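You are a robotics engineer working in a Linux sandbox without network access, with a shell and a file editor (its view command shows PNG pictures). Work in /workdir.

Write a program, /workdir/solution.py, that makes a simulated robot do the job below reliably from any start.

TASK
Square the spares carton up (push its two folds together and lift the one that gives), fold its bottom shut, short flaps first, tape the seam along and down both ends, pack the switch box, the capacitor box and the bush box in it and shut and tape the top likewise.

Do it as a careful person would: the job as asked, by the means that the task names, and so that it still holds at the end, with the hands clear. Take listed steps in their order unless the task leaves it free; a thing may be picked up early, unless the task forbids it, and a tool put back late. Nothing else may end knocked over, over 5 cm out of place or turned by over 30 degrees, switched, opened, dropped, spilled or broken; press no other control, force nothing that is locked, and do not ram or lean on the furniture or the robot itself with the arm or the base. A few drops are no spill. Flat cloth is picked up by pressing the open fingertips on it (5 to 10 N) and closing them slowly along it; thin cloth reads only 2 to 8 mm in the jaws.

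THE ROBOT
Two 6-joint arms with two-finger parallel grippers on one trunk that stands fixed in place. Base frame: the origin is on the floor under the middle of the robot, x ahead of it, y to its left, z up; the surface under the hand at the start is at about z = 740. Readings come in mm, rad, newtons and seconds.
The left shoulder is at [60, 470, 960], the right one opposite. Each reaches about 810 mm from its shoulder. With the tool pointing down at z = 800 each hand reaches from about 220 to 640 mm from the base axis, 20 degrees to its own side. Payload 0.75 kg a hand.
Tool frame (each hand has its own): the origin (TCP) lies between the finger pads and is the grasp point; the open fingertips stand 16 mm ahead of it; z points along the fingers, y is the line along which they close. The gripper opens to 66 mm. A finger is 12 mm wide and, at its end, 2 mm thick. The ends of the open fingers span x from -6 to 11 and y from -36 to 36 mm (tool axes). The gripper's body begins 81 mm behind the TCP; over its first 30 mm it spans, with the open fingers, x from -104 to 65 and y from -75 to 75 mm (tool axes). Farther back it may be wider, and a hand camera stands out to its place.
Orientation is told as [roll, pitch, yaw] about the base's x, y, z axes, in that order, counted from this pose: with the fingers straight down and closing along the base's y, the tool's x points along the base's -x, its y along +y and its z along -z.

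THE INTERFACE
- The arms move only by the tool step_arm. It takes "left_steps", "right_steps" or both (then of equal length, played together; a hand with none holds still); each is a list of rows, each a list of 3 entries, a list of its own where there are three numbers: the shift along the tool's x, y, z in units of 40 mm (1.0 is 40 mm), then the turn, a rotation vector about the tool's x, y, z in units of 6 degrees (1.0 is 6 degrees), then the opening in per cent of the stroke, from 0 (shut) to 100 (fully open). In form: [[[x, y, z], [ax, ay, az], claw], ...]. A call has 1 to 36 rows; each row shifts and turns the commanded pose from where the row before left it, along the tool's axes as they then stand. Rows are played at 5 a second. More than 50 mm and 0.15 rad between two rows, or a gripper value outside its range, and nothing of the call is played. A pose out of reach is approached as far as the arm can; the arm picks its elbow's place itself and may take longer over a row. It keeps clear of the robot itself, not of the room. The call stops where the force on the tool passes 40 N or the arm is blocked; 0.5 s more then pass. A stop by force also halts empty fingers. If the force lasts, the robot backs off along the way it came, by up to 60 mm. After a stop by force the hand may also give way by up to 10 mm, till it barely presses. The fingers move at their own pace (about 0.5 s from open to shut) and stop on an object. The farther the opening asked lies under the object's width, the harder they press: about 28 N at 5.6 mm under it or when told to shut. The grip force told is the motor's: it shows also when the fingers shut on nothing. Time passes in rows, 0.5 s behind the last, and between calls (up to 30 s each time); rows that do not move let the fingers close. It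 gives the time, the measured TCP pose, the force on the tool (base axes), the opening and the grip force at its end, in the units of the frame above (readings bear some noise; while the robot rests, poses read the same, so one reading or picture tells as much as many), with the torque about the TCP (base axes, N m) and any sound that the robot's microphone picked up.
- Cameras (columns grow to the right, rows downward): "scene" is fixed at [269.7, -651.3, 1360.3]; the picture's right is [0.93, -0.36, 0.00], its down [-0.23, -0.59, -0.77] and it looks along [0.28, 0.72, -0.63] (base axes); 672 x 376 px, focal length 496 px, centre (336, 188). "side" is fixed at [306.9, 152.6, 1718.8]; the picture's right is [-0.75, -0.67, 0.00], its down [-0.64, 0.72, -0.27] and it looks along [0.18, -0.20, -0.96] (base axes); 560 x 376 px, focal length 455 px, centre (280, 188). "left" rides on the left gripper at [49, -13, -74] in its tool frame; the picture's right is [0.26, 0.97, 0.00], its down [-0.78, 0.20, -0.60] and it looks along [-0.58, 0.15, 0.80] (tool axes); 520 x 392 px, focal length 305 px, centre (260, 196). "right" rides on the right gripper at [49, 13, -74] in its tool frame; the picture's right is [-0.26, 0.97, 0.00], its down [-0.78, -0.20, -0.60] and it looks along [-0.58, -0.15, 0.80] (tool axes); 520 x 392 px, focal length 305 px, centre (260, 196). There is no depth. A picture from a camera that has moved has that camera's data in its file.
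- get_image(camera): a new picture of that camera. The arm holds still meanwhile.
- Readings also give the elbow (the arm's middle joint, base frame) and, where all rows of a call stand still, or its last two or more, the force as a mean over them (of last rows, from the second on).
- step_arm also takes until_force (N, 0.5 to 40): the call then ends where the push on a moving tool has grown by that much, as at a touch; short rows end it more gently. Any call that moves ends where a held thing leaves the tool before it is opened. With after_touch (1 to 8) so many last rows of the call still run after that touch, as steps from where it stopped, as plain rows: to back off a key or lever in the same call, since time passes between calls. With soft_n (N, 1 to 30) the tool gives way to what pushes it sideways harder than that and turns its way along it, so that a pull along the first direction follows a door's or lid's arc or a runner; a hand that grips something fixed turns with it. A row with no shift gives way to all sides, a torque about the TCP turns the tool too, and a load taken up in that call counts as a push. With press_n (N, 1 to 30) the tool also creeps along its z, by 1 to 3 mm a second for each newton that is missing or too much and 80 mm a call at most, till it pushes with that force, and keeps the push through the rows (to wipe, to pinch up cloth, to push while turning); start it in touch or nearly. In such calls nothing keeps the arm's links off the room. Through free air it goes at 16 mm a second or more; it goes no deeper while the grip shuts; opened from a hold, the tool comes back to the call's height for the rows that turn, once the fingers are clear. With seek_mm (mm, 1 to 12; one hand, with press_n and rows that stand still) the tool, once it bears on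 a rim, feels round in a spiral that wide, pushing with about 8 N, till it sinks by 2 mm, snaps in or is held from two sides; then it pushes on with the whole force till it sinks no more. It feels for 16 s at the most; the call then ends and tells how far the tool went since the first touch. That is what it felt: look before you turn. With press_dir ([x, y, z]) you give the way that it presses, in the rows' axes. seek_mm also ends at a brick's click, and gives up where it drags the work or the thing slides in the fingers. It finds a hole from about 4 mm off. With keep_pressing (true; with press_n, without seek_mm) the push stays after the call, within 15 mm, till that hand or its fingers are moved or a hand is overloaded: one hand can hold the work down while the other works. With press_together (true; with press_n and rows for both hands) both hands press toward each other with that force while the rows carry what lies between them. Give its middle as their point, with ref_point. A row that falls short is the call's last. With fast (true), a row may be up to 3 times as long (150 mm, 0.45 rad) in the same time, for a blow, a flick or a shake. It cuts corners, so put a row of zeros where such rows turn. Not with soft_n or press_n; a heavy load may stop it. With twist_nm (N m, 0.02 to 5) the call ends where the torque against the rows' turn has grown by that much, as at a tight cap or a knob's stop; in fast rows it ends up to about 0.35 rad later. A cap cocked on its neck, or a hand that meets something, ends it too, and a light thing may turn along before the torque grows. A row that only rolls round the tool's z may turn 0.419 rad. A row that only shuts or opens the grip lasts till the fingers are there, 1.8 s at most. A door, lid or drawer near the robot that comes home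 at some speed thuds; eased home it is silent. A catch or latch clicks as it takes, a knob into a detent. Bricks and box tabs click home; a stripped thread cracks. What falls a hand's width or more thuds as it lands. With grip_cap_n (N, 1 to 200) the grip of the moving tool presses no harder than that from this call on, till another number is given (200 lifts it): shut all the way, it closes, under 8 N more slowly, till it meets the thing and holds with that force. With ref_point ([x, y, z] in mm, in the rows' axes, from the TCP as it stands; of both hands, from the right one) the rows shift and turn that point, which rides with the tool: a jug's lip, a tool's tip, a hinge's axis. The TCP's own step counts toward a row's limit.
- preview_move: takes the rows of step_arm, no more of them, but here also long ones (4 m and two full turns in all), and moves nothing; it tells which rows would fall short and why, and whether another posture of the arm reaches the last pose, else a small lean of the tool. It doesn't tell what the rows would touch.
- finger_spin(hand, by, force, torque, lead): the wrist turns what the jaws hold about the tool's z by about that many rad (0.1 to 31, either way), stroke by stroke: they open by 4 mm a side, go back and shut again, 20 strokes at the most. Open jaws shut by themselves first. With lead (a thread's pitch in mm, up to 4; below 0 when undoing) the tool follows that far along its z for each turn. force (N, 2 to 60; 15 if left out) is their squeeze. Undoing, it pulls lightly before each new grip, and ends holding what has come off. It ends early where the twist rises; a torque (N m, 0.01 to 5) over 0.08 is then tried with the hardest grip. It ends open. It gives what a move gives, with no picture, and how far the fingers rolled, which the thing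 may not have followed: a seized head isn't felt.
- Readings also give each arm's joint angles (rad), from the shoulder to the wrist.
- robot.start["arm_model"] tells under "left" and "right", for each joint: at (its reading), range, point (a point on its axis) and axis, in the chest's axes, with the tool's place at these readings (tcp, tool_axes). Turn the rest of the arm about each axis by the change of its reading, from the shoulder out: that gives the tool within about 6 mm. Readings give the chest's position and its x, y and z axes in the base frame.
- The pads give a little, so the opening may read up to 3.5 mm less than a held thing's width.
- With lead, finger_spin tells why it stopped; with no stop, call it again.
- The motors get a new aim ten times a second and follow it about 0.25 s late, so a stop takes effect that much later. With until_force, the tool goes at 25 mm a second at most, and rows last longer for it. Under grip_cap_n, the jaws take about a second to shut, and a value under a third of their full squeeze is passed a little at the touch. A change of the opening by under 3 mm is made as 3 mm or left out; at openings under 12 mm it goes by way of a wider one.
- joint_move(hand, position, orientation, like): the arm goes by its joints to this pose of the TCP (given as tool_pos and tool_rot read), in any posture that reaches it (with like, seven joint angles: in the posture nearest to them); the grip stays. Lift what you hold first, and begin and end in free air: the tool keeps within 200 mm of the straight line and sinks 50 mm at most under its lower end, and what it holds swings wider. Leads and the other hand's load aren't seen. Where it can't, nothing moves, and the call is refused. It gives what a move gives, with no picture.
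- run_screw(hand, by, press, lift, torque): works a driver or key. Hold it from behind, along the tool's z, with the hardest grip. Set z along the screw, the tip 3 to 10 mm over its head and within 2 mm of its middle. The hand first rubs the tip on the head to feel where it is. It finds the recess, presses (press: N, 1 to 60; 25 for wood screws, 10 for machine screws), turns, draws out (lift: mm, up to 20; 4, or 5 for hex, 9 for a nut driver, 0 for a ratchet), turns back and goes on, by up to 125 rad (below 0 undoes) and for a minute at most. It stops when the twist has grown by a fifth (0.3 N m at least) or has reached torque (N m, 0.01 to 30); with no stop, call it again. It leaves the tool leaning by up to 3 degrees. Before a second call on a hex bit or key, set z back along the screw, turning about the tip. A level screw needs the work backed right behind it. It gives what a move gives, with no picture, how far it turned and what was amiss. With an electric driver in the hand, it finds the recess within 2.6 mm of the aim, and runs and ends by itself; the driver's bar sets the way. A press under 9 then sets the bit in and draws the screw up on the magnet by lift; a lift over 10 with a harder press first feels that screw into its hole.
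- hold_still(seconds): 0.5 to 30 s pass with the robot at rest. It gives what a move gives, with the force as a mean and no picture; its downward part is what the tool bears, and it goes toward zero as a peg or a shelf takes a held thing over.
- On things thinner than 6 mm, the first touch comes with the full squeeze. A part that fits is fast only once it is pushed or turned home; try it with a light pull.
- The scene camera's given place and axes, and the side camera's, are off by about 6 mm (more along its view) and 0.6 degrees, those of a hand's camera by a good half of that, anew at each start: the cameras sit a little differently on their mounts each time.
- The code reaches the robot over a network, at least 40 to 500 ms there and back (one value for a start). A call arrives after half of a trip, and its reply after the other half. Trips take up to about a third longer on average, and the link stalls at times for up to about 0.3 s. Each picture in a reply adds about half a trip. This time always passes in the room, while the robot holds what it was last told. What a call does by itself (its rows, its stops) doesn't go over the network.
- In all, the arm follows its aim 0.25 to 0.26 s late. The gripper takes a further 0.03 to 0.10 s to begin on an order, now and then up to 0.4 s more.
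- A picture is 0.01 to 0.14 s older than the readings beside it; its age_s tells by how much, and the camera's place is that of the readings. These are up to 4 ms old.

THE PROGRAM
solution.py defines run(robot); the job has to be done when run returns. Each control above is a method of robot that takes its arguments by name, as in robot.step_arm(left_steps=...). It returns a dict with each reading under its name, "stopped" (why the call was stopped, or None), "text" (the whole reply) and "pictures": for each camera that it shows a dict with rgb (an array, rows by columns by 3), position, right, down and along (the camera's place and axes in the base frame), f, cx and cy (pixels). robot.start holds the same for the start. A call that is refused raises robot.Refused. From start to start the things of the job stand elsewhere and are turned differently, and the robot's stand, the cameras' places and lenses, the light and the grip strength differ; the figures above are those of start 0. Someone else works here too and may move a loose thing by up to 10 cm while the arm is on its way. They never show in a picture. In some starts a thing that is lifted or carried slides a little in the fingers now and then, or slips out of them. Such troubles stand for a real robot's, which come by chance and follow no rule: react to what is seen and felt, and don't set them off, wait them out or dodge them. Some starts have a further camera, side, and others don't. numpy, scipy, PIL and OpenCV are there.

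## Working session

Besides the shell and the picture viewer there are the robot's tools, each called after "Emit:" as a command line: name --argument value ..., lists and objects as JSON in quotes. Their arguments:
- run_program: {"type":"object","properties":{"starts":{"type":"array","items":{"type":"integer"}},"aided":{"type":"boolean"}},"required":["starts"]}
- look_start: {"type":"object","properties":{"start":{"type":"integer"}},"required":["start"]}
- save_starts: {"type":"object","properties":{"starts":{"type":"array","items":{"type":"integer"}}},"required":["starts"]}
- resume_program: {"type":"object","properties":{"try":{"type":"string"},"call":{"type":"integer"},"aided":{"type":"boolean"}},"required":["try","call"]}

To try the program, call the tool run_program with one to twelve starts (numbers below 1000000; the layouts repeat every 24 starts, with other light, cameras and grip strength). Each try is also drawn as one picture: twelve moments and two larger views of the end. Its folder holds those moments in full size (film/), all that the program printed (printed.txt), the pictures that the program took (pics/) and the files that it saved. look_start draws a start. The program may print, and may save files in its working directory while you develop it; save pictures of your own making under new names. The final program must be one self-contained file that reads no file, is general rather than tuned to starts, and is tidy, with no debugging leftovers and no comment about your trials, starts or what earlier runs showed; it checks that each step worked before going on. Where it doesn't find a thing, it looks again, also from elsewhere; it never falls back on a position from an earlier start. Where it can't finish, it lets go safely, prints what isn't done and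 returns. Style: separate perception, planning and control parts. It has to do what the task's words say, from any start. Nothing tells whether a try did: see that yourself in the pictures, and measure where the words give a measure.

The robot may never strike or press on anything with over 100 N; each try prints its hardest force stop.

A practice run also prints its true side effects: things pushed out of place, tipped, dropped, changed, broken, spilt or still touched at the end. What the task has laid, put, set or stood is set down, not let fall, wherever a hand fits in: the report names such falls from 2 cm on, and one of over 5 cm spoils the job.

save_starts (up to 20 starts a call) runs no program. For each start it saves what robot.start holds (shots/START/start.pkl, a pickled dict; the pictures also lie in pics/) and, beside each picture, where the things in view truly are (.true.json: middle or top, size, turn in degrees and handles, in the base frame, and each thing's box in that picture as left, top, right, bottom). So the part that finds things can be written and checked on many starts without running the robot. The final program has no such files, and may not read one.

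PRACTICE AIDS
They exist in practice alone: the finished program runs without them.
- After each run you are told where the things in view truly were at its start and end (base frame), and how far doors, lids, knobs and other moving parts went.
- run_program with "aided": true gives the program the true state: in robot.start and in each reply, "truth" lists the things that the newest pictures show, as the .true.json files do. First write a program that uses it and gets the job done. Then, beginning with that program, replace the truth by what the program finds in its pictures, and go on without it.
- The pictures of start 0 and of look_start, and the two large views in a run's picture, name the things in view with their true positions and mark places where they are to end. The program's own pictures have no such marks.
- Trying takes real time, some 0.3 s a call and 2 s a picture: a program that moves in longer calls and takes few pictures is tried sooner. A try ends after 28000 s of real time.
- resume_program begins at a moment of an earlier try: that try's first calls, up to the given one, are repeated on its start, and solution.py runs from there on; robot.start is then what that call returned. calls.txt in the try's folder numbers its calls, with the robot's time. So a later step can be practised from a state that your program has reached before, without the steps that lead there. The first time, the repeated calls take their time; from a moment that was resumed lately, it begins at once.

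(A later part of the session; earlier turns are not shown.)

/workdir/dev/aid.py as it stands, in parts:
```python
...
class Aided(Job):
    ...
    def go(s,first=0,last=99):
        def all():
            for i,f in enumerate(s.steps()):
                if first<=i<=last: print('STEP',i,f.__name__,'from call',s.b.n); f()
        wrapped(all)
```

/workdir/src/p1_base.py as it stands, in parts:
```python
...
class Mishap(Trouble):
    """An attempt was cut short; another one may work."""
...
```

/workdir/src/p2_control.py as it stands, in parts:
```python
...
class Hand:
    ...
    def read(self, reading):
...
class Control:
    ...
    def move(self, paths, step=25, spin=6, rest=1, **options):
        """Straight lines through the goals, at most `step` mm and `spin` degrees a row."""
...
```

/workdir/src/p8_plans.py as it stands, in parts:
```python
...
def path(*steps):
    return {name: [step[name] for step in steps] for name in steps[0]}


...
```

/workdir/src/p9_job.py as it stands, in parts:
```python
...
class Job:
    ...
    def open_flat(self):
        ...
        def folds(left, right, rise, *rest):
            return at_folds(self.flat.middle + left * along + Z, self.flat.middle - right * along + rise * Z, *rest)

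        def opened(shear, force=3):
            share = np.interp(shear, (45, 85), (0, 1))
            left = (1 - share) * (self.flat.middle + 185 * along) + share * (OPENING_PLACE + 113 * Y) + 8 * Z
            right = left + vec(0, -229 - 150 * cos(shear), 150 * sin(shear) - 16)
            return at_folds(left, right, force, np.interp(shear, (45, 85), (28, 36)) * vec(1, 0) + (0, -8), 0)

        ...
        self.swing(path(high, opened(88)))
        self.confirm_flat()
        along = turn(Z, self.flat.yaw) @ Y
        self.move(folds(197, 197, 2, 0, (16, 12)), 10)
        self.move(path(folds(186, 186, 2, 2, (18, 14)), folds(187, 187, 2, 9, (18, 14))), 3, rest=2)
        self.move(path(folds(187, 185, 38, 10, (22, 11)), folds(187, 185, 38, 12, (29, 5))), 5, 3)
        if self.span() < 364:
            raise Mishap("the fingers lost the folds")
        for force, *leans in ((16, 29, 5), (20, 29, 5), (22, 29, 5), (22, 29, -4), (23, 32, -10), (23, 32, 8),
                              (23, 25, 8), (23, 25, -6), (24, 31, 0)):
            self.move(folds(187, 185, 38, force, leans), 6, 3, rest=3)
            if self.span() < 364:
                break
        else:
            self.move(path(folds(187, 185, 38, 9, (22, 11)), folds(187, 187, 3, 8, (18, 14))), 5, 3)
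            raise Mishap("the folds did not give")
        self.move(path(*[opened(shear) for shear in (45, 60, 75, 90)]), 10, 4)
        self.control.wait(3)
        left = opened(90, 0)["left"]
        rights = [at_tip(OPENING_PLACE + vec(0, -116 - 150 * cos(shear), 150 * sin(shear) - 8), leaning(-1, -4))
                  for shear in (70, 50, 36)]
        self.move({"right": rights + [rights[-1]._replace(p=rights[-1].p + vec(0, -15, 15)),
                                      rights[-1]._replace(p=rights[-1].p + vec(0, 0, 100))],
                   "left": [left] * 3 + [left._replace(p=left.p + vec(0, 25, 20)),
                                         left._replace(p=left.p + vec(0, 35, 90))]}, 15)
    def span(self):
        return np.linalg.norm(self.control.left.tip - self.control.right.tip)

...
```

```bash
cd /workdir && cat dev/aid.py dev/dbg.py; cat tools/lg.sh tools/d.sh
```

```text
"""the job with the truth in place of perception"""
from dbg import *
import dbg
def true_carton(b,guess):
    b.pic('side'); 
    if len([k for k in b.fresh if 'flap' in k or 'wall' in k])<9: F=set(b.fresh); b.pic('scene'); b.fresh|=F
    T=b.truth; c,C=box(b); lying=abs(C[2,2])<0.7; closed=guess.closed if guess else False
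    w=[180-T[k]['now'] if k=='back wall' else T[k]['now'] for k in ('left wall','right wall','back wall') if k in b.fresh]
    shear=w[0] if w else 90
    end='top' if (C[2,2]>0 if not lying else C[0,2]<0) else 'bottom'
    yaw=wrap(T['spares carton']['yaw']+90-20,180)+20 if 'spares carton' in b.fresh else np.degrees(np.arctan2(-C[0,0],C[1,0]))
    if lying:
        if end=='top' and C[2,1]<0: pass
        if abs(shear-90)>6: c=vec(*T['spares carton']['centre'])
        return Carton(c[0],c[1],yaw,True,end=='top',shear)
    u=vec(-sin(yaw),cos(yaw),0); v=np.cross(u,Z); fl=[]
    for d in (u,-u,v,-v):
        i=np.argmax([C[:,0]@d,-C[:,0]@d,C[:,1]@d,-C[:,1]@d]); fl.append(T[f"{('left','right','back','front')[i]} {end} flap"]['now'])
    return Carton(c[0],c[1],yaw,False,end=='top',shear if C[:,1]@v*(C[:,0]@u)>0 else 180-shear,fl)
def true_box(b,kind):
    t=b.truth[kind.name]; return Box(kind,vec(*t['centre'])+kind.size[2]/2*Z,t['yaw'])
def lying_gun(b):
    t=b.truth['red tape gun']; G=turn(Z,t['yaw']); o=np.array(t['centre'])+G@vec(141,-50.5,0); o[2]=769; return Gun(o,G)
def said(c): return f"[{c.x:.0f} {c.y:.0f}] yaw {c.yaw:.1f} {'lying' if c.lying else 'up'} sh {c.shear:.1f} {I(c.flaps)}"
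STATE=('flat','carton','gun','held','boxes')
class Aided(Job):
    def __init__(s,robot,run=None,n=0):
        b,s.eyes=begin(robot,run,n); s.control=s.b=b; b.job=s; b.obstacles=s.obstacles; s.move,s.swing=b.move,b.swing
        s.flat=s.carton=s.gun=s.held=None; s.boxes={}
        if 'job' in b.keep: s.__dict__.update(b.keep['job']); s.hold(s.held)
        else:
            for c in ('scene','left','right','side'): b.pic(c)
            s.gun=lying_gun(b); s.boxes={k:true_box(b,k) for k in BOXES}; s.flat=b.keep.get('found') or true_flat(b)
    def views(s,label,hands=('left','right')):
        if DRY: return
        V=[]; F=set()
        for c in (*s.eyes.fixed,*hands): V.append(s.eyes.view(c)); F|=s.b.fresh
        s.b.fresh=F; dump(s.b,label,V); return V
    def look(s,label,expect):
        s.carton=expect; s.swing({n:s.eyes.viewpoint(h,expect.centre) for n,h in s.b.hands.items()}); s.views(label)
        if not DRY: s.carton=true_carton(s.b,expect)
        print('SEE',label,said(s.carton)); s.b.save()
    def span(s):
        d=(372 if np.linalg.norm(s.b.right.push)<21.5 else 350) if DRY else Job.span(s); print('span',round(d)); return d
    def confirm_flat(s):
        V=s.views('cflat')
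        if not DRY: s.flat=FlatCarton.find(V); print('FLAT',s.flat.middle,round(s.flat.yaw,1),round(s.flat.likeness,2))
    def confirm_carton(s): s.views('c'+sys._getframe(1).f_code.co_name)
    def confirm_gun(s):
        s.views('cgun',('right',))
        if not DRY and 'red tape gun' in s.b.fresh: s.gun=lying_gun(s.b)
    def confirm_box(s,kind):
        s.views('cbox',('left',))
        if not DRY: s.boxes[kind]=true_box(s.b,kind)
    def real_gun(s):
        h=s.b.right; x=true_gun(s.b,h.R@s.held.frame); return x and Gun(*x)
    def confirm_grip(s):
        s.views('grip')
        if not DRY and (g:=s.real_gun()): old=s.held; s.hold(g.within(s.b.right.p,s.b.right.R)); print('   GRIP',I(s.held.origin-gun_in_hand(42).origin),I(np.degrees(rotvec(gun_in_hand(42).frame.T@s.held.frame))))
    def rolled(s):
        if DRY: return
        s.b.pic('side')
        if 'red tape gun' not in s.b.fresh: s.b.pic('right')
        c=s.carton; h=s.b.right; m=s.held.moved(h.p,h.R); A=np.array([c.u,c.v,Z]); g=s.real_gun()
        print('     roller',I(A@(m.origin-c.top)),'lean',round(np.degrees(np.arctan2(-m.frame[:,0]@c.u,-m.frame[2,0]))),*(['true',I(A@(g.origin-c.top)),I(np.degrees(rotvec(m.frame.T@g.frame)))] if g else []))
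    def steps(s):
        def drag(): s.drag_flat(); s.flat=FlatCarton(*FLAT_PLACE[:2],0); s.confirm_flat()
        def opening(): s.open_flat(); s.look('opened',Carton(*OPENING_PLACE[:2],0,True,False,42))
        def crease(): s.crease_walls(); s.look('lying',s.carton.but(shear=91))
        def stand(): s.stand_up(); s.look('standing',Carton(*FOLDING_POSE,False,s.carton.closed))
        def shorts(): s.fold_shorts(); s.look('shorts',s.carton.but(flaps=(82,82,*s.carton.flaps[2:])))
        def longs(): s.fold_longs(); s.look('longs',s.carton.but(flaps=(87,87,50,50)))
        def slider(pose):
            def slide(): s.slide(pose); s.look('slid',s.carton.but(x=pose[0],y=pose[1],yaw=pose[2]))
            return slide
        def take(): s.take_gun(); s.confirm_grip()
        def tape(): s.lay_tape()
        def back(): s.return_gun(); s.look('taped',s.carton)
        def lay(): s.lay_down(); s.look('laid',Carton(*LYING_PLACE[:2],0,True,True))
        def spread(): s.spread(True); s.carton=s.carton.but(flaps=(0,0,-54,-54)); s.spread(False); s.look('spread',s.carton.but(flaps=(-54,)*4))
        def pack():
            for k in BOXES: s.pack(k); s.views('packed',('left',)); print('BOX',k.name,*([I(np.array([s.carton.u,s.carton.v,Z])@(s.b.truth[k.name]['centre']-s.carton.place))] if not DRY else []))
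            s.look('full',s.carton)
        shut=[shorts,longs,slider(TAPING_POSE),take,tape,back]
        return [drag,opening,crease,stand,*shut,slider(TIPPING_POSE),lay,stand,spread,pack,*shut]
    def go(s,first=0,last=99):
        def all():
            for i,f in enumerate(s.steps()):
                if first<=i<=last: print('STEP',i,f.__name__,'from call',s.b.n); f()
        wrapped(all)
"""development wrapper: loads src/p*.py, logs, keeps the truth and the state for resuming"""
import glob,os,pickle,builtins,time,sys,re,traceback
for _f in sorted(glob.glob('/workdir/src/p*.py')): exec(compile(open(_f).read(),_f,'exec'),globals())
np.set_printoptions(precision=1,suppress=True,linewidth=220)
DRY=os.getcwd().startswith('/tmp/dry')
def print(*a):
    with open('log.txt','a') as f: builtins.print(*a,file=f)
def I(v): return '['+' '.join(str(int(round(x))) for x in v)+']'
def load(run,n):
    while not os.path.exists(f:=f'/workdir/runs/{run}/st/{n}.pkl'): n-=1
    d=pickle.load(open(f,'rb'))
    while 'left_tool_pos' not in d['r']:
        n-=1
        if os.path.exists(f:=f'/workdir/runs/{run}/st/{n}.pkl'): d['r']={**pickle.load(open(f,'rb'))['r'],**d['r']}
    return d
_Control=Control
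class Control(_Control):
    def __init__(s,robot,run=None,n=0):
        s.truth={}; s.n=n; s.fresh=set(); s.quiet=False; s.keep={}
        if run:
            d=load(run,n); s.truth=d['truth']; s.robot=robot; s.cameras=['scene','side','left','right']; s.keep=d.get('keep',{})
            s.hands={h:Hand(h,sg,d['r']) for h,sg in SIDES}; s.left,s.right=s.hands['left'],s.hands['right']; s.r=d['r']
            for h,hand in s.hands.items():
                if 'hands' in d: hand.__dict__.update(d['hands'][h]); hand.arm.offsets=d['hands'][h].get('offsets',np.zeros(6)); hand.load=hand.load or Load()
                else: hand.aim=d['cmd'][h]; hand.gap=d['claw'][h]*0.66
            s.note(d['r'])
        else:
            super().__init__(robot); s.note(robot.start)
        s.obstacles=s.blocks
    def blocks(s):
        B=[block_between((245,-900,700),(1000,900,740)),block_between((-400,-900,700),(160,900,835)),block_between((615,-250,700),(900,160,1005)),block_between((320,190,700),(610,370,780))]
        K=s.keep
        if 'home' in K and not K.get('held'): o,G=K['home']; B.append(Block(o+G@vec(-141,50.5,0),G,vec(154,63,29)))
        x=K.get('fake') or box(s)
        if x and not K.get('flat'):
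            import clear; fl={n:t['now'] for n,t in s.truth.items() if 'flap' in n}; fl.update(K.get('flaps',{}))
            for n,o,A,lo,hi in clear.panels(*x,fl): B.append(Block(o+A@(vec(*lo)+hi)/2,A,(vec(*hi)-lo)/2))
        return B
    def note(s,r):
        if 'left_tool_pos' in r: s.r={k:v for k,v in r.items() if k!='pictures'}
        if r.get('truth') is not None:
            s.fresh=set()
            for t in r['truth']:
                k=t['name'].replace('spares carton ',''); t=dict(t); s.truth[k]=t; s.fresh.add(k)
                if 'gauge' in s.keep:
                    A,d,a=s.keep['gauge']
                    for f in ('centre','pivot','top'):
                        if f in t: t[f]=A@t[f]+d
                    if 'handles' in t: t['handles']=[A@x+d for x in t['handles']]
                    if 'yaw' in t: t['yaw']+=a
        s.save()
    def save(s):
        os.makedirs('st',exist_ok=True)
        if hasattr(s,'job'): s.keep['job']={k:getattr(s.job,k) for k in ('flat','carton','gun','held','boxes')}
        pickle.dump(dict(truth=s.truth,r=s.r,keep=s.keep,hands={h:{k:v for k,v in x.__dict__.items() if k!='arm'}|{'offsets':x.arm.offsets} for h,x in s.hands.items()}),open(f'st/{s.n}.pkl','wb'))
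    def call(s,control,**k):
        r=super().call(control,**k); s.n+=1; s.note(r)
        if m:=re.search(r'[^\n]*(out of reach|fell short|falls short)[^\n]*',r.get('text','')): print('   SHORT',m.group(0))
        if r.get('stopped'): print('   STOPPED',r['stopped'])
        if m:=re.search(r'[^\n]*(sound|heard)[^\n]*',r.get('text','')): print('   SOUND',m.group(0))
        return r
    def move(s,paths,*a,**k):
        s.wanted={h:g[-1] for h,g in as_paths(paths).items()}; return super().move(paths,*a,**k)
    def swing(s,paths,*a,**k):
        s.wanted={h:g[0] for h,g in as_paths(paths).items()}; s.swinging=True
        try: super().swing(paths,*a,**k)
        finally: s.swinging=False
    def play(s,plan,rest,**k):
        for h,st in plan.items():
            arm=s.hands[h].arm; p,R=arm.pose(st[-1][0]); w=s.wanted[h]; room=min(arm.room(x[0]) for x in (st[-1:] if getattr(s,'swinging',0) else st))
            if np.linalg.norm(p-w.p)>2 or angle_between(R,w.R)>2.5 or room<0.09: print('   UNREACH',s.n+1,h,I(w.p),I(p-w.p),round(angle_between(R,w.R),1),'room',round(room,2),st[-1][0])
        try: super().play(plan,rest,**k)
        finally: s.save(); s.show(plan)
    def show(s,hs=()):
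        t=f"#{s.n} {s.r['t']:.0f}s"
        for h in hs:
            x=s.hands[h]; t+=f" |{h[0]} {I(x.p)} e{I(x.p-s.wanted[h].p)} F{I(x.force)}"+(f" o{x.opening:.0f}" if x.gap<1.5<x.opening else '')
        T=s.truth; f=lambda e:' '.join(f"{T[k]['now']:.0f}" if (k:=f'{w} {e} flap') in s.fresh else '-' for w in ('front','back','left','right'))
        w=[180-T[k]['now'] if k=='back wall' else T[k]['now'] for k in ('left wall','right wall','back wall') if k in s.fresh]
        b=box(s)
        if b: c,C=b; t+=f" || {I(c)} y{np.degrees(np.arctan2(-C[0,0],C[1,0])):.0f} w{I(C[:,2]*100)}"
        print(t,f"a{w[0] if w else -1:.0f} B[{f('bottom')}] T[{f('top')}]")
    def pic(s,*cams):
        for c in cams: p=s.picture(c)
        return p
def box(b):
    """centre of the wall box and its axes: to the left wall, to the back wall, to the top"""
    T=b.truth; pts={'spares carton':(0,-76.5,0)}
    for e,s in (('top',1),('bottom',-1)):
        pts[f'front {e} flap']=(0,-76.5,48*s); pts[f'back {e} flap']=(0,76.5,48*s); pts[f'left {e} flap']=(111.5,0,44*s); pts[f'right {e} flap']=(-111.5,0,44*s)
    pts.update({'left wall':(111.5,0,0),'right wall':(-111.5,0,0),'back wall':(0,76.5,0)})
    ks=[k for k in pts if k in b.fresh]
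    if len(ks)<3: return None
    P=np.array([pts[k] for k in ks],float); Q=np.array([T[k]['pivot' if 'flap' in k else 'centre'] for k in ks])
    if np.linalg.matrix_rank(P-P.mean(0),1)<2: return None
    R=Rotation.align_vectors(Q-Q.mean(0),P-P.mean(0))[0].as_matrix()
    return Q.mean(0)-R@P.mean(0),R
def true_gun(b,G0):
    if 'red tape gun' not in b.fresh: return None
    t=b.truth['red tape gun']; c=np.array(t['centre']); d=np.array(t['handles'][0])-c
    def f(v):
        G=from_rotvec(v)@G0
        return np.r_[G@vec(-93,-17,0.3)-d,1.5*(np.degrees(np.arccos(np.clip(G[2,2],-1,1)))-t['tilt'])*(t['tilt']>5),3*v]
    G=from_rotvec(least_squares(f,np.zeros(3)+1e-3).x)@G0
    return c+G@vec(141,-50.5,0),G

class Cal:
    def __init__(s,E): s.E=E
    def errors(s,n): return s.E[n]
def true_flat(b):
    t=b.truth['spares carton']; c=vec(*t['centre'])+turn(Z,t['yaw'])@vec(75,0,0); return FlatCarton(c[0],c[1],t['yaw']+90)
def wrapped(f):
    try: f()
    except Exception as e: print('FAILED',''.join(traceback.format_exception(e)[-6:]))
def begin(robot,run=None,n=0):
    b=Control(robot,run,n)
    if run:
        e=Eyes(b,b.keep['fixed']); e.calibration=Cal(b.keep['cal'])
        if DRY: e.view=lambda c:b.picture(c)
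        return b,e
    b.keep['flat']=True; b.keep['check']=False; b.keep['fixed']={k:dict(position=v['position']) for k,v in robot.start['pictures'].items()}; e=Eyes(b,b.keep['fixed'])
    if DRY:
        e.view=lambda c:b.picture(c)
        for j in e.SURVEY: b.swing({n:Goal(*h.arm.pose(vec(*j)),66) for n,h in b.hands.items()},rest=3); b.pic('left','right')
        e.look_at(vec(430,-40,740)); return b,e
    t0=time.time(); V,miss=e.survey(); f=FlatCarton.find(V); b.pic('side'); t=true_flat(b); a=f.yaw-t.yaw; A=turn(Z,a)
    b.keep['cal']={n:e.calibration.errors(n) for n in e.calibration.slices}; b.keep['gauge']=(A,f.middle-A@t.middle,a); b.keep['found']=f; b.pic('side')
    print('CAL miss',round(miss,2),'pairs',len(e.calibration.pairs),'like',round(f.likeness,2),'gauge',f.middle-t.middle,round(a,1),'single',[(v.camera,I((g:=FlatCarton.find([v])).middle[:2]-f.middle[:2]),round(g.likeness,2)) for v in V[-4:]])
    for n,x in b.keep['cal'].items(): print('   ',n,I(x*np.r_[1,1,1,[1000]*9][:len(x)]))
    dump(b,'survey',V); return b,e
def dump(b,label,V):
    if DRY: return
    os.makedirs('obs',exist_ok=True)
    pickle.dump(dict(views=[{k:x for k,x in v.__dict__.items() if k not in('arm','robot')}|{'side':v.arm and -v.arm.sense} for v in V],truth={k:b.truth[k] for k in b.fresh},alltruth=b.truth,keep=b.keep,hands={n:(h.p,h.R,h.opening) for n,h in b.hands.items()}),open(f'obs/{b.n:03d}_{label}.pkl','wb'))
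def undump(f):
    d=pickle.load(open(f,'rb')); V=[]
    for x in d['views']: v=View.__new__(View); v.__dict__.update(x); v.arm=x['side'] and Arm(x['side']); V.append(v)
    d['views']=V; return d
#!/bin/bash
# lg.sh RUN START [fromcall] [tocall]
awk -v a=${3:-0} -v b=${4:-9999} '/^#/{n=substr($1,2)+0} n>=a && n<=b' /workdir/runs/$1_start$2/log.txt | sed 's/ B\[- - - -\]//; s/ T\[- - - -\]//; s/ w\[[^]]*\]//' | { [ -z "$T" ] && sed 's/ ||.*//' || cat; } | cut -c1-${W:-200}
#!/bin/bash
python3 /workdir/tools/dry.py $1 $2 2>&1 | sed 's/#[0-9]* //g' | grep . | grep -v "${X:-table:[89]$}" | tail -${N:-14} | cut -c1-200
```

```bash
cd /workdir && cat > solution.py <<'E'
import sys; sys.path.insert(0,'/workdir/dev')
from aid import *
def run(robot):
    Aided(robot).go()
E
X='table:[89]$\|STEP\|flap[23]\|gun.table' N=30 tools/d.sh START 0
```

```text
Still running in the background as job /tmp/bash_jobs.1000/0851b159ef7d (pid 9806).
```

```bash
cd /workdir; cat tools/dry.py; ps aux | grep python | head; ls -la /tmp/dry*/ | head; tail -5 /tmp/dry*/log.txt
```

```text
"""dry run of solution.py with a perfect fake robot: dry.py run call"""
import sys,os,re,builtins
os.makedirs('/tmp/dry',exist_ok=True); os.chdir('/tmp/dry'); open('log.txt','w').close()
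sys.path[:0]=['/workdir/dev','/workdir']
from dbg import *
class Fake:
    Refused=ValueError
    def __init__(s):
        if sys.argv[1].isdigit():
            import json
            s.start=pickle.load(open(f'/workdir/shots/{sys.argv[1]}/start.pkl','rb')); T={}
            for f in glob.glob(f'/workdir/shots/{sys.argv[1]}/pics/*.true.json'): T.update({t['name']:t for t in json.load(open(f))['things']})
            s.start['truth']=list(T.values()); c=Control(s)
        else: c=Control(None,sys.argv[1],int(sys.argv[2])); s.start=c.r
        s.r=dict(c.r); s.r['truth']=list(c.truth.values()); s.aim={h:x.aim for h,x in c.hands.items()}; s.q={h:x.read_joints for h,x in c.hands.items()}; s.arm={h:x.arm for h,x in c.hands.items()}
    def get_image(s,camera): return dict(pictures={camera:None},truth=s.r['truth'])
    def hold_still(s,seconds): s.r=dict(s.r,t=s.r['t']+seconds); return s.r
    def step_arm(s,**k):
        r=dict(s.r,text='',stopped=None)
        for h in ('left','right'):
            if h+'_steps' not in k: continue
            p,R=s.aim[h]; q=s.q[h]; arm=s.arm[h]; n=len(k[h+'_steps'])
            for t,w,c in k[h+'_steps']:
                p=p+R@np.array(t)*40; R=R@from_rotvec(np.radians(np.array(w)*6)); q1=min(arm.postures(p,R),key=lambda x:np.abs(x-q).sum())
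                if np.abs(q1-q).max()>0.5 and abs(q1[4])>0.05: print('   JUMP',h,q,q1)
                q=q1
            s.aim[h]=(p,R); s.q[h]=q; q=q+arm.give(q,[(dbg.CURRENT.hands[h].load.weight*Z,dbg.CURRENT.hands[h].load.centre)]); p,R=arm.pose(q)
            r[h+'_tool_pos']=p; r[h+'_tool_rot']=Rotation.from_matrix(R@np.diag([-1.,1,-1])).as_euler('xyz'); r[h+'_joint angles']=np.insert(q,2,0); r[h+'_opening']=c*0.66
        r['t']+=0.2*n+0.8; s.r=r; return r
import clear,dbg
_play=dbg.Control.play
def play(b,plan,rest,**k):
    dbg.CURRENT=b
    W={}; J=b.job if hasattr(b,'job') else None
    if J and J.held: W['held']=J.held
    elif J and J.gun: W['gun']=(J.gun.origin,J.gun.frame)
    fn=[f.function for f in __import__('inspect').stack()]
    if J and J.carton and (getattr(b,'swinging',0) or 'lay_tape' in fn or 'pack' in fn or 'take_gun' in fn or 'return_gun' in fn):
        W['carton']=[('%s%d'%P.name,B.centre,B.axes,-B.half,B.half) for P,B in zip(J.carton.panels(),J.carton.blocks())]
    if J: W['boxes']=[x.block() for x in J.boxes.values()]
    worst={}
    for i in range(len(next(iter(plan.values())))):
        st={}
        for h,x in b.hands.items():
            q,gap=(plan[h][i][:2] if h in plan else (x.q,x.gap)); p,R,pts,_=x.arm.chain(q); st[h]=(p,R,gap,pts[2],pts[3])
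        for n,d in clear.check(st,W).items():
            if d<(25 if re.match(r'l.*\|r\.',n) else 2 if 'finger' in n or 'gun' in n else 10) and d<worst.get(n,99): worst[n]=d
    if os.environ.get('TR')==str(b.n+1):
        for i in range(len(next(iter(plan.values())))): builtins.print(*[(h,I(b.hands[h].arm.pose(plan[h][i][0])[0]),plan[h][i][0]) for h in plan])
    if worst: print('Q',b.n+1,' '.join(f'{n}:{d:.0f}' for n,d in sorted(worst.items(),key=lambda x:x[1])[:5]))
    return _play(b,plan,rest,**k)
dbg.Control.play=play
import solution; f=Fake(); solution.run(f)
for l in open('log.txt'):
    if re.search('UNREACH|JUMP|^Q|^STEP|FAILED|^  File|Error|Mishap',l): builtins.print('\n'+l.rstrip()[:200])
    elif l[0]=='#': builtins.print(l.split()[0],end=' ')
builtins.print('took',round(f.r['t']-f.start['t']))
agent    10147  0.0  0.0   4320  2652 ?        S    03:30   0:00 grep python
total 20
drwxr-xr-x 3 agent agent  4096 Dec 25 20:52 .
drwxrwxrwt 5 root  root   4096 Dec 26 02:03 ..
-rw-r--r-- 1 agent agent     0 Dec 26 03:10 log.txt
drwxr-xr-x 2 agent agent 12288 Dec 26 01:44 st
```

```bash
cd /workdir && kill -- -$(cat /tmp/bash_jobs.1000/0851b159ef7d/pid); sed -i 's#^python3 /workdir/tools/dry.py#timeout 400 python3 /workdir/tools/dry.py#' tools/d.sh; time X='table:[89]$\|STEP\|flap[23]\|gun.table' N=30 tools/d.sh 0 0
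```

```text
Traceback (most recent call last):
  File "/workdir/tools/dry.py", line 53, in <module>
    import solution; f=Fake(); solution.run(f)
                               ~~~~~~~~~~~~^^^
  File "/workdir/solution.py", line 4, in run
    Aided(robot).go()
    ~~~~~^^^^^^^
  File "/workdir/dev/aid.py", line 33, in __init__
    s.gun=lying_gun(b); s.boxes={k:true_box(b,k) for k in BOXES}; s.flat=b.keep.get('found') or true_flat(b)
          ~~~~~~~~~^^^
  File "/workdir/dev/aid.py", line 23, in lying_gun
    t=b.truth['red tape gun']; G=turn(Z,t['yaw']); o=np.array(t['centre'])+G@vec(141,-50.5,0); o[2]=769; return Gun(o,G)
      ~~~~~~~^^^^^^^^^^^^^^^^
KeyError: 'red tape gun'
real	0m3.675s
user	0m3.482s
sys	0m0.152s
```

Emit:
run_program --starts '[0,6,9,14]' --aided true

```text
start 0: the program ran to its end; ended at 100 s after 64 calls; force stops 0; side effects: spares carton is still touched; spares carton left is still touched; spares carton back is still touched; picture: runs/066_start0/film.png
truly, at the start (base frame, mm): spares carton middle [401.0, -5.0, 742.0], turned -101.0 degrees; switch box middle [582.0, 282.0, 762.0], turned -78.0 degrees; spares carton inside top [359.0, 3.0, 818.0], turned -101.0 degrees; capacitor box middle [415.0, 256.0, 761.0], turned -85.0 degrees; bush box middle [498.0, 269.0, 759.0], turned -81.0 degrees; spares carton back wall middle [371.0, -152.0, 751.0], turned to 178.0 degrees (shut 90.0, open 0.0); spares carton back bottom flap middle [286.0, -135.0, 751.0], turned to 0.0 degrees (shut 90.0, open 0.0); spares carton right wall middle [364.0, -187.0, 744.0], turned to 2.0 degrees (shut 90.0, open 0.0); spares carton right bottom flap middle [283.0, -170.0, 744.0], turned to -0.0 degrees (shut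 90.0, open 0.0); spares carton front bottom flap middle [316.0, 12.0, 742.0], turned to 0.0 degrees (shut 90.0, open 0.0); spares carton left wall middle [408.0, 29.0, 748.0], turned to 2.0 degrees (shut 90.0, open 0.0); spares carton left bottom flap middle [327.0, 46.0, 748.0], turned to 0.0 degrees (shut 90.0, open 0.0); spares carton back top flap middle [456.0, -169.0, 751.0], turned to 0.0 degrees (shut 90.0, open 0.0); spares carton right top flap middle [445.0, -203.0, 744.0], turned to -0.0 degrees (shut 90.0, open 0.0); spares tray middle [498.0, 269.0, 746.0], turned -81.0 degrees; spares carton front top flap middle [485.0, -22.0, 742.0], turned to 0.0 degrees (shut 90.0, open 0.0)
truly, at the end (base frame, mm): spares carton middle [398.0, 41.0, 742.0], turned -89.0 degrees; switch box middle [582.0, 282.0, 762.0], turned -78.0 degrees; spares carton inside top [356.0, 40.0, 819.0], turned -89.0 degrees; capacitor box middle [415.0, 256.0, 761.0], turned -85.0 degrees; bush box middle [498.0, 269.0, 759.0], turned -81.0 degrees; spares carton left wall middle [398.0, 76.0, 749.0], turned to 2.6 degrees (shut 90.0, open 0.0); spares carton right wall middle [400.0, -144.0, 745.0], turned to 2.6 degrees (shut 90.0, open 0.0); spares carton left top flap middle [480.0, 77.0, 749.0], turned to 0.0 degrees (shut 90.0, open 0.0); spares carton right bottom flap middle [317.0, -145.0, 745.0], turned to -0.0 degrees (shut 90.0, open 0.0); spares carton back wall middle [399.0, -109.0, 752.0], turned to 177.4 degrees (shut 90.0, open 0.0); spares carton left bottom flap middle [315.0, 75.0, 749.0], turned to 0.0 degrees (shut 90.0, open 0.0); spares carton right top flap middle [482.0, -143.0, 745.0], turned to 0.1 degrees (shut 90.0, open 0.0); spares carton back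 bottom flap middle [313.0, -110.0, 752.0], turned to 0.0 degrees (shut 90.0, open 0.0); spares carton front top flap middle [484.0, 42.0, 742.0], turned to 0.1 degrees (shut 90.0, open 0.0); spares carton back top flap middle [486.0, -108.0, 752.0], turned to 0.0 degrees (shut 90.0, open 0.0); spares carton front bottom flap middle [312.0, 40.0, 742.0], turned to 0.3 degrees (shut 90.0, open 0.0)
truly, parts that move: spares carton back wall turns from 90 (shut) to 0 (open) degrees: 178 at the start, 162.6 to 178 on the way, 177.4 at the end; spares carton back bottom flap turns from 90 (shut) to 0 (open) degrees: 0 at the start, 0 to 0 on the way, 0 at the end; spares carton right wall turns from 90 (shut) to 0 (open) degrees: 2 at the start, 2 to 17.4 on the way, 2.6 at the end; spares carton right bottom flap turns from 90 (shut) to 0 (open) degrees: -0 at the start, -0 to -0 on the way, -0 at the end; spares carton front bottom flap turns from 90 (shut) to 0 (open) degrees: 0 at the start, 0 to 0.3 on the way, 0.3 at the end; spares carton left wall turns from 90 (shut) to 0 (open) degrees: 2 at the start, 2 to 17.4 on the way, 2.6 at the end; spares carton left bottom flap turns from 90 (shut) to 0 (open) degrees: 0 at the start, 0 to 0 on the way, 0 at the end; spares carton back top flap turns from 90 (shut) to 0 (open) degrees: 0 at the start, 0 to 0 on the way, 0 at the end

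start 6: the program ran to its end; ended at 101 s after 64 calls; force stops 0; side effects: spares carton is still touched; spares carton left is still touched; spares carton back is still touched; picture: runs/066_start6/film.png
truly, at the start (base frame, mm): spares carton middle [471.0, 52.0, 742.0], turned -89.0 degrees; switch box middle [567.0, 272.0, 762.0], turned -79.0 degrees; spares carton inside top [429.0, 51.0, 818.0], turned -89.0 degrees; capacitor box middle [398.0, 249.0, 761.0], turned -86.0 degrees; bush box middle [483.0, 260.0, 759.0], turned -82.0 degrees; spares carton back bottom flap middle [387.0, -99.0, 751.0], turned to 0.0 degrees (shut 90.0, open 0.0); spares carton front bottom flap middle [384.0, 51.0, 742.0], turned to 0.0 degrees (shut 90.0, open 0.0); spares carton left bottom flap middle [388.0, 86.0, 748.0], turned to 0.0 degrees (shut 90.0, open 0.0); spares carton back wall middle [473.0, -98.0, 751.0], turned to 178.0 degrees (shut 90.0, open 0.0); spares carton left wall middle [470.0, 87.0, 748.0], turned to 2.0 degrees (shut 90.0, open 0.0); spares tray middle [483.0, 260.0, 746.0], turned -82.0 degrees; spares carton back top flap middle [559.0, -97.0, 751.0], turned to 0.0 degrees (shut 90.0, open 0.0); spares carton front top flap middle [557.0, 53.0, 742.0], turned to 0.0 degrees (shut 90.0, open 0.0); spares carton left top flap middle [553.0, 88.0, 748.0], turned to 0.0 degrees (shut 90.0, open 0.0); red tape gun middle [436.0, -309.0, 769.0], turned 13.0 degrees
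truly, at the end (base frame, mm): spares carton middle [397.0, 46.0, 743.0], turned -90.0 degrees; switch box middle [567.0, 272.0, 762.0], turned -79.0 degrees; spares carton inside top [355.0, 46.0, 819.0], turned -90.0 degrees; capacitor box middle [398.0, 250.0, 761.0], turned -86.0 degrees; bush box middle [483.0, 261.0, 759.0], turned -83.0 degrees; spares carton right wall middle [396.0, -139.0, 745.0], turned to 2.7 degrees (shut 90.0, open 0.0); spares carton left wall middle [397.0, 82.0, 751.0], turned to 2.7 degrees (shut 90.0, open 0.0); red tape gun middle [440.0, -315.0, 769.0], turned 10.0 degrees; spares carton left top flap middle [480.0, 81.0, 751.0], turned to 0.0 degrees (shut 90.0, open 0.0); spares carton right top flap middle [478.0, -139.0, 745.0], turned to 0.1 degrees (shut 90.0, open 0.0); spares carton back wall middle [396.0, -103.0, 752.0], turned to 177.3 degrees (shut 90.0, open 0.0); spares carton right bottom flap middle [313.0, -138.0, 745.0], turned to 0.1 degrees (shut 90.0, open 0.0); spares carton left bottom flap middle [315.0, 82.0, 750.0], turned to 0.0 degrees (shut 90.0, open 0.0); spares tray middle [483.0, 261.0, 746.0], turned -83.0 degrees; spares carton back top flap middle [482.0, -104.0, 753.0], turned to 0.0 degrees (shut 90.0, open 0.0); spares carton front top flap middle [483.0, 46.0, 743.0], turned to 0.1 degrees (shut 90.0, open 0.0)
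truly, parts that move: spares carton back bottom flap turns from 90 (shut) to 0 (open) degrees: 0 at the start, 0 to 0 on the way, 0 at the end; spares carton front bottom flap turns from 90 (shut) to 0 (open) degrees: 0 at the start, 0 to 0.1 on the way, 0.1 at the end; spares carton left bottom flap turns from 90 (shut) to 0 (open) degrees: 0 at the start, 0 to 0 on the way, 0 at the end; spares carton back wall turns from 90 (shut) to 0 (open) degrees: 178 at the start, 162.8 to 178 on the way, 177.3 at the end; spares carton left wall turns from 90 (shut) to 0 (open) degrees: 2 at the start, 2 to 17.2 on the way, 2.7 at the end; spares carton back top flap turns from 90 (shut) to 0 (open) degrees: 0 at the start, 0 to 0 on the way, 0 at the end; spares carton front top flap turns from 90 (shut) to 0 (open) degrees: 0 at the start, 0 to 0.1 on the way, 0.1 at the end; spares carton left top flap turns from 90 (shut) to 0 (open) degrees: 0 at the start, 0 to 0 on the way, 0 at the end

start 9: the program ran to its end; ended at 95 s after 64 calls; force stops 0; side effects: spares carton is still touched; spares carton right is still touched; spares carton left is still touched; spares carton back is still touched; picture: runs/066_start9/film.png
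truly, at the start (base frame, mm): spares carton middle [405.0, 38.0, 742.0], turned -68.0 degrees; switch box middle [543.0, 274.0, 762.0], turned -97.0 degrees; spares carton inside top [366.0, 22.0, 818.0], turned -68.0 degrees; capacitor box middle [376.0, 304.0, 761.0], turned -104.0 degrees; bush box middle [459.0, 289.0, 759.0], turned -100.0 degrees; spares carton left bottom flap middle [315.0, 39.0, 748.0], turned to 0.0 degrees (shut 90.0, open 0.0); spares carton front bottom flap middle [325.0, 5.0, 742.0], turned to 0.0 degrees (shut 90.0, open 0.0); spares tray middle [459.0, 289.0, 746.0], turned -100.0 degrees; spares carton left wall middle [392.0, 71.0, 748.0], turned to 2.0 degrees (shut 90.0, open 0.0); spares carton back bottom flap middle [382.0, -133.0, 751.0], turned to 0.0 degrees (shut 90.0, open 0.0); spares carton back wall middle [462.0, -101.0, 751.0], turned to 178.0 degrees (shut 90.0, open 0.0); spares carton right bottom flap middle [399.0, -164.0, 744.0], turned to -0.0 degrees (shut 90.0, open 0.0); spares carton left top flap middle [468.0, 102.0, 748.0], turned to 0.0 degrees (shut 90.0, open 0.0); spares carton front top flap middle [485.0, 71.0, 742.0], turned to 0.0 degrees (shut 90.0, open 0.0); spares carton right wall middle [475.0, -133.0, 744.0], turned to 2.0 degrees (shut 90.0, open 0.0); spares carton back top flap middle [542.0, -68.0, 751.0], turned to 0.0 degrees (shut 90.0, open 0.0)
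truly, at the end (base frame, mm): spares carton middle [391.0, 49.0, 742.0], turned -88.0 degrees; switch box middle [543.0, 274.0, 762.0], turned -97.0 degrees; spares carton inside top [348.0, 48.0, 819.0], turned -88.0 degrees; capacitor box middle [376.0, 304.0, 761.0], turned -104.0 degrees; bush box middle [459.0, 289.0, 759.0], turned -100.0 degrees; spares carton left wall middle [390.0, 84.0, 750.0], turned to 2.8 degrees (shut 90.0, open 0.0); spares carton right wall middle [395.0, -136.0, 745.0], turned to 2.8 degrees (shut 90.0, open 0.0); spares carton right top flap middle [478.0, -134.0, 745.0], turned to 0.0 degrees (shut 90.0, open 0.0); spares carton left top flap middle [472.0, 86.0, 750.0], turned to 0.0 degrees (shut 90.0, open 0.0); spares carton back wall middle [395.0, -101.0, 753.0], turned to 177.2 degrees (shut 90.0, open 0.0); spares carton left bottom flap middle [307.0, 82.0, 750.0], turned to 0.0 degrees (shut 90.0, open 0.0); spares carton right bottom flap middle [313.0, -138.0, 745.0], turned to 0.0 degrees (shut 90.0, open 0.0); spares tray middle [459.0, 289.0, 746.0], turned -100.0 degrees; spares carton back top flap middle [481.0, -98.0, 753.0], turned to 0.0 degrees (shut 90.0, open 0.0); spares carton front top flap middle [477.0, 51.0, 742.0], turned to 0.1 degrees (shut 90.0, open 0.0); spares carton back bottom flap middle [308.0, -103.0, 753.0], turned to 0.0 degrees (shut 90.0, open 0.0)
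truly, parts that move: spares carton left bottom flap turns from 90 (shut) to 0 (open) degrees: 0 at the start, 0 to 0 on the way, 0 at the end; spares carton front bottom flap turns from 90 (shut) to 0 (open) degrees: 0 at the start, 0 to 0.1 on the way, 0.1 at the end; spares carton left wall turns from 90 (shut) to 0 (open) degrees: 2 at the start, 2 to 17.4 on the way, 2.8 at the end; spares carton back bottom flap turns from 90 (shut) to 0 (open) degrees: 0 at the start, 0 to 0 on the way, 0 at the end; spares carton back wall turns from 90 (shut) to 0 (open) degrees: 178 at the start, 162.6 to 178 on the way, 177.2 at the end; spares carton right bottom flap turns from 90 (shut) to 0 (open) degrees: -0 at the start, -0 to -0 on the way, 0 at the end; spares carton left top flap turns from 90 (shut) to 0 (open) degrees: 0 at the start, 0 to 0 on the way, 0 at the end; spares carton front top flap turns from 90 (shut) to 0 (open) degrees: 0 at the start, 0 to 0.1 on the way, 0.1 at the end

start 14: the program ran to its end; ended at 100 s after 64 calls; force stops 0; side effects: spares carton is still touched; spares carton right is still touched; spares carton left is still touched; spares carton back is still touched; picture: runs/066_start14/film.png
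truly, at the start (base frame, mm): spares carton middle [423.0, 14.0, 742.0], turned -104.0 degrees; switch box middle [542.0, 263.0, 762.0], turned -109.0 degrees; spares carton inside top [382.0, 24.0, 818.0], turned -104.0 degrees; capacitor box middle [385.0, 328.0, 761.0], turned -116.0 degrees; bush box middle [463.0, 295.0, 759.0], turned -113.0 degrees; spares tray middle [463.0, 295.0, 746.0], turned -113.0 degrees; spares carton back bottom flap middle [303.0, -111.0, 751.0], turned to 0.0 degrees (shut 90.0, open 0.0); spares carton front bottom flap middle [339.0, 35.0, 742.0], turned to 0.0 degrees (shut 90.0, open 0.0); spares carton left bottom flap middle [352.0, 68.0, 748.0], turned to 0.0 degrees (shut 90.0, open 0.0); spares carton back wall middle [387.0, -132.0, 751.0], turned to 178.0 degrees (shut 90.0, open 0.0); spares carton left wall middle [432.0, 48.0, 748.0], turned to 2.0 degrees (shut 90.0, open 0.0); spares carton back top flap middle [470.0, -153.0, 751.0], turned to 0.0 degrees (shut 90.0, open 0.0); spares carton left top flap middle [512.0, 28.0, 748.0], turned to 0.0 degrees (shut 90.0, open 0.0); spares carton front top flap middle [507.0, -7.0, 742.0], turned to 0.0 degrees (shut 90.0, open 0.0)
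truly, at the end (base frame, mm): spares carton middle [387.0, 46.0, 742.0], turned -90.0 degrees; switch box middle [542.0, 263.0, 762.0], turned -109.0 degrees; spares carton inside top [345.0, 45.0, 819.0], turned -90.0 degrees; capacitor box middle [385.0, 328.0, 761.0], turned -116.0 degrees; bush box middle [463.0, 295.0, 759.0], turned -113.0 degrees; spares carton right wall middle [388.0, -139.0, 745.0], turned to 2.6 degrees (shut 90.0, open 0.0); spares carton left wall middle [387.0, 81.0, 750.0], turned to 2.6 degrees (shut 90.0, open 0.0); spares carton left top flap middle [470.0, 81.0, 750.0], turned to 0.0 degrees (shut 90.0, open 0.0); spares carton right top flap middle [470.0, -139.0, 745.0], turned to 0.1 degrees (shut 90.0, open 0.0); spares carton back wall middle [388.0, -104.0, 752.0], turned to 177.4 degrees (shut 90.0, open 0.0); spares carton right bottom flap middle [305.0, -139.0, 745.0], turned to 0.0 degrees (shut 90.0, open 0.0); spares carton left bottom flap middle [305.0, 81.0, 750.0], turned to 0.0 degrees (shut 90.0, open 0.0); spares carton front top flap middle [474.0, 46.0, 742.0], turned to 0.1 degrees (shut 90.0, open 0.0); spares carton back top flap middle [474.0, -104.0, 752.0], turned to 0.0 degrees (shut 90.0, open 0.0); spares carton back bottom flap middle [302.0, -104.0, 752.0], turned to 0.0 degrees (shut 90.0, open 0.0); spares carton front bottom flap middle [301.0, 46.0, 743.0], turned to 0.5 degrees (shut 90.0, open 0.0)
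truly, parts that move: spares carton back bottom flap turns from 90 (shut) to 0 (open) degrees: 0 at the start, 0 to 0 on the way, 0 at the end; spares carton front bottom flap turns from 90 (shut) to 0 (open) degrees: 0 at the start, 0 to 0.7 on the way, 0.5 at the end; spares carton left bottom flap turns from 90 (shut) to 0 (open) degrees: 0 at the start, 0 to 0 on the way, 0 at the end; spares carton back wall turns from 90 (shut) to 0 (open) degrees: 178 at the start, 163 to 178 on the way, 177.4 at the end; spares carton left wall turns from 90 (shut) to 0 (open) degrees: 2 at the start, 2 to 17 on the way, 2.6 at the end; spares carton back top flap turns from 90 (shut) to 0 (open) degrees: 0 at the start, 0 to 0 on the way, 0 at the end; spares carton left top flap turns from 90 (shut) to 0 (open) degrees: 0 at the start, 0 to 0 on the way, 0 at the end; spares carton front top flap turns from 90 (shut) to 0 (open) degrees: 0 at the start, 0 to 0.1 on the way, 0.1 at the end
```

```bash
cd /workdir && T=1 tools/lg.sh 066 0 40 64 | cut -c1-170; echo; T=1 tools/lg.sh 065 0 40 66 | cut -c1-170; git -C /workdir status 2>&1 | head -1
```

```text
#40 66s |l [403 51 764] e[-1 5 -4] F[-3 4 9] |r [353 -204 765] e[-2 -3 -3] F[-4 -4 16] || [378 -81 740] y-12 a2 B[0 0 0 -0] T[0 0 0 0]
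#41 69s |l [387 92 765] e[-5 -2 -3] F[1 -4 3] |r [394 -166 765] e[2 -8 -3] F[-3 -7 11] || [393 -42 740] y1 a2 B[0 0 0 -0] T[0 0 0 0]
#42 70s |l [391 97 813] e[-1 3 -3] F[0 0 -2] |r [390 -158 811] e[-2 0 -5] F[1 0 -3] || [392 -40 740] y0 a2 B[0 0 0 -0] T[0 0 0 0]
FLAT [392. -36. 740.] 0.6 0.83
STEP 1 opening from call 46
#47 72s |l [389 168 816] e[-1 2 0] F[3 -3 -1] |r [394 -237 814] e[0 1 -3] F[3 2 -1] || [389 -46 732] y-6 a2 B[0 0 0 -0] T[- 0 0 0]
FLAT [393. -36. 740.] 0.6 0.81
#52 75s |l [388 169 756] e[-3 3 -1] F[-5 3 8] |r [395 -236 756] e[0 0 -2] F[0 2 1] || [391 -40 739] y-6 a2 B[0 0 0 -0] T[- 0 0 0]
#53 78s |l [393 159 756] e[2 3 0] F[-1 11 8] |r [393 -223 756] e[-2 3 -1] F[-2 -8 1] || [392 -32 746] y-0 a2 B[0 0 0 -0] T[0 0 0 0]
#54 81s |l [393 159 757] e[2 0 2] F[2 11 6] |r [393 -223 793] e[-2 -1 -1] F[-3 -13 1] || [393 -34 765] y-0 a2 B[0 0 0 -0] T[0 0 0 0]
span 374
#55 82s |l [393 159 756] e[2 0 1] F[2 15 10] |r [395 -222 794] e[0 0 0] F[-2 -17 2] || [393 -33 766] y-0 a2 B[0 0 0 -0] T[0 0 0 0]
span 374
#56 84s |l [393 159 757] e[2 0 2] F[2 19 8] |r [392 -219 794] e[-3 3 0] F[-2 -17 4] || [392 -32 766] y-0 a17 B[0 0 0 -0] T[0 0 0 0]
span 371
#57 85s |l [393 159 757] e[2 0 2] F[2 19 8] |r [393 -219 794] e[-2 4 0] F[-2 -21 4] || [392 -32 766] y-0 a17 B[0 0 0 -0] T[0 0 0 0]
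span 370
#58 87s |l [393 159 757] e[2 0 2] F[2 20 8] |r [392 -218 795] e[-3 2 1] F[-3 -22 4] || [392 -32 766] y-0 a17 B[0 0 0 -0] T[0 0 0 0]
span 372
#59 88s |l [393 159 757] e[2 0 2] F[0 22 10] |r [392 -218 794] e[-3 0 0] F[-2 -22 4] || [393 -36 761] y3 a17 B[- 0 0 -0] T[0 0 0 0]
span 373
#60 91s |l [393 159 757] e[2 0 2] F[0 21 10] |r [392 -219 795] e[-3 4 1] F[4 -18 2] || [393 -36 762] y3 a17 B[- 0 0 -0] T[0 0 0 0]
span 369
#61 93s |l [393 157 757] e[2 -1 1] F[-1 21 2] |r [393 -219 795] e[-2 4 1] F[2 -19 3] || [392 -32 766] y-0 a17 B[0 0 0 -0] T[0 0 0 0]
span 369
#62 95s |l [392 157 757] e[1 -1 1] F[0 21 -1] |r [393 -218 796] e[-2 1 2] F[-3 -22 4] || [392 -32 766] y-0 a17 B[0 0 0 -0] T[0 0 0 0]
span 371
#63 96s |l [392 158 756] e[1 -1 2] F[1 23 7] |r [393 -218 796] e[-2 3 2] F[3 -20 3] || [392 -32 766] y-0 a17 B[0 0 0 -0] T[0 0 0 0]
span 370
#64 100s |l [391 159 756] e[0 3 0] F[-3 10 2] |r [393 -224 757] e[-1 3 -2] F[-1 -6 2] || [392 -32 747] y0 a3 B[0 0 0 -0] T[0 0 0 0]
FAILED Traceback (most recent call last):
  File "/workdir/dev/dbg.py", line 113, in wrapped
    try: f()
         ~^^
  File "/workdir/dev/aid.py", line 89, in all
    if first<=i<=last: print('STEP',i,f.__name__,'from call',s.b.n); f()
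                                                                     ~^^
  File "/workdir/dev/aid.py", line 68, in opening
    def opening(): s.open_flat(); s.look('opened',Carton(*OPENING_PLACE[:2],0,True,False,42))
                   ~~~~~~~~~~~^^
  File "/workdir/src/p9_job.py", line 60, in open_flat
    raise Mishap("the folds did not give")
dbg.Mishap: the folds did not give


#40 67s |l [404 48 790] e[0 0 2] F[0 -1 3] |r [356 -200 787] e[1 0 -1] F[1 0 1] || [378 -81 740] y-12 a2 B[0 0 0 -0] T[0 0 0 -0]
#41 68s |l [402 53 763] e[-2 6 -5] F[-2 4 11] |r [354 -203 766] e[-1 -2 -2] F[-4 -4 18] || [378 -81 740] y-12 a2 B[0 0 0 -0] T[0 0 0 0]
#42 71s |l [388 92 765] e[-4 -2 -2] F[2 -5 3] |r [395 -167 765] e[3 -9 -3] F[-4 -7 12] || [393 -44 740] y0 a2 B[0 0 0 -0] T[0 0 0 0]
#43 72s |l [392 97 813] e[0 3 -3] F[0 0 -2] |r [389 -158 811] e[-3 0 -4] F[0 0 -3] || [392 -41 740] y-1 a2 B[0 0 0 -0] T[0 0 0 0]
FLAT [379.7 -76.5 740. ] -11.099999999999994
STEP 1 opening from call 48
#49 75s |l [418 125 815] e[0 3 -1] F[4 -3 -1] |r [342 -274 814] e[0 0 -4] F[3 2 -1] || [392 -36 747] y4 a2 B[0 0 0 -0] T[0 - 0 0]
#55 78s |l [427 161 755] e[-3 0 -1] F[-1 -1 6] |r [354 -234 756] e[0 -1 -2] F[-3 -2 4] || [391 -32 753] y5 a2 B[0 0 0 -0] T[0 - 0 0]
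#56 80s |l [428 159 755] e[0 7 -1] F[-4 16 10] |r [358 -223 757] e[2 2 0] F[-1 -9 1] || [391 -27 753] y6 a2 B[0 0 0 -0] T[0 - 0 0]
#57 84s |l [428 157 756] e[1 4 0] F[2 13 10] |r [358 -216 829] e[1 -3 -1] F[0 -9 -1] || [392 -25 788] y5 a2 B[0 0 0 -0] T[0 - 0 0]
span 379
#58 88s |l [447 92 756] e[7 7 2] F[1 15 11] |r [435 -282 838] e[-5 7 -3] F[-4 -9 1] || [447 -92 793] y10 a2 B[0 0 0 -0] T[0 - 0 0]
span 372
#59 90s |l [449 91 757] e[9 7 3] F[1 17 8] |r [434 -282 838] e[-6 7 -3] F[-4 -15 4] || [447 -92 793] y9 a2 B[0 0 0 -0] T[0 - 0 0]
span 372
#60 91s |l [442 84 757] e[2 0 3] F[2 16 4] |r [431 -274 838] e[-9 15 -3] F[-5 -15 7] || [443 -94 791] y6 a36 B[0 0 0 0] T[1 - 1 0]
span 357
#61 95s |l [453 52 757] e[13 15 -2] F[-1 9 1] |r [438 -203 901] e[-2 0 3] F[-5 -7 5] || [452 -79 820] y4 a85 B[0 0 0 1] T[1 0 1 0]
#63 103s |r [440 -280 929] e[0 1 -3] F[0 -1 -2] |l [439 73 844] e[-1 1 -5] F[3 -2 -1] || [446 -125 782] y8 a33 B[- 1 0 0] T[1 0 0 0]
#64 105s |l [411 129 995] e[1 2 -4] F[0 0 -2] |r [276 -228 1017] e[0 -2 -1] F[3 3 0] || [445 -121 781] y5 a33 B[0 1 0 0] T[1 0 0 -]
SEE opened [439 -59] yaw 5.9 lying sh 33.3 [0 0 0 0]
STEP 2 crease from call 69
bash: line 281: git: command not found
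```

```bash
cd /workdir && python3 - <<'E'
import re
s=open('src/p9_job.py').read()
old=s[s.index("        for force, *leans in ((16, 29, 5)"):s.index("        self.move(path(*[opened(shear) for shear in (45")]
new='''        self.move(folds(187, 185, 38, 21, (29, 5)), 6, 3, rest=4)
        for force, *leans in ((19, 30, 3), (22, 30, 3), (22, 30, -4), (23, 34, -10), (23, 34, 8), (23, 25, 0)):
            self.move(folds(187, 179, 72, force, leans), 7, 3, rest=2)
            if self.span() < 365:
                break
        else:
            self.move(path(folds(187, 185, 38, 9, (22, 11)), folds(187, 187, 3, 8, (18, 14))), 5, 3)
            raise Mishap("the folds did not give")
'''
s=s.replace(old,new); open('src/p9_job.py','w').write(s)
E
cat > solution.py <<'E'
import sys; sys.path.insert(0,'/workdir/dev')
from aid import *
def run(robot):
    Aided(robot,'066_start0',46).go(1,3)
E
X='table:[89]$\|flap[23]\|gun.table' N=30 tools/d.sh 066_start0 46
cat > solution.py <<'E'
import sys; sys.path.insert(0,'/workdir/dev')
from aid import *
def run(robot):
    Aided(robot).go()
E
```

```text
STEP 1 opening from call 46
Q 50 l.cam|box:7
Q 51 l.cam|box:7
Q 52 l.cam|box:5
Q 53 l.cam|box:5
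Q 54 l.cam|box:7
STEP 2 crease from call 57
STEP 3 stand from call 66
took 89
```

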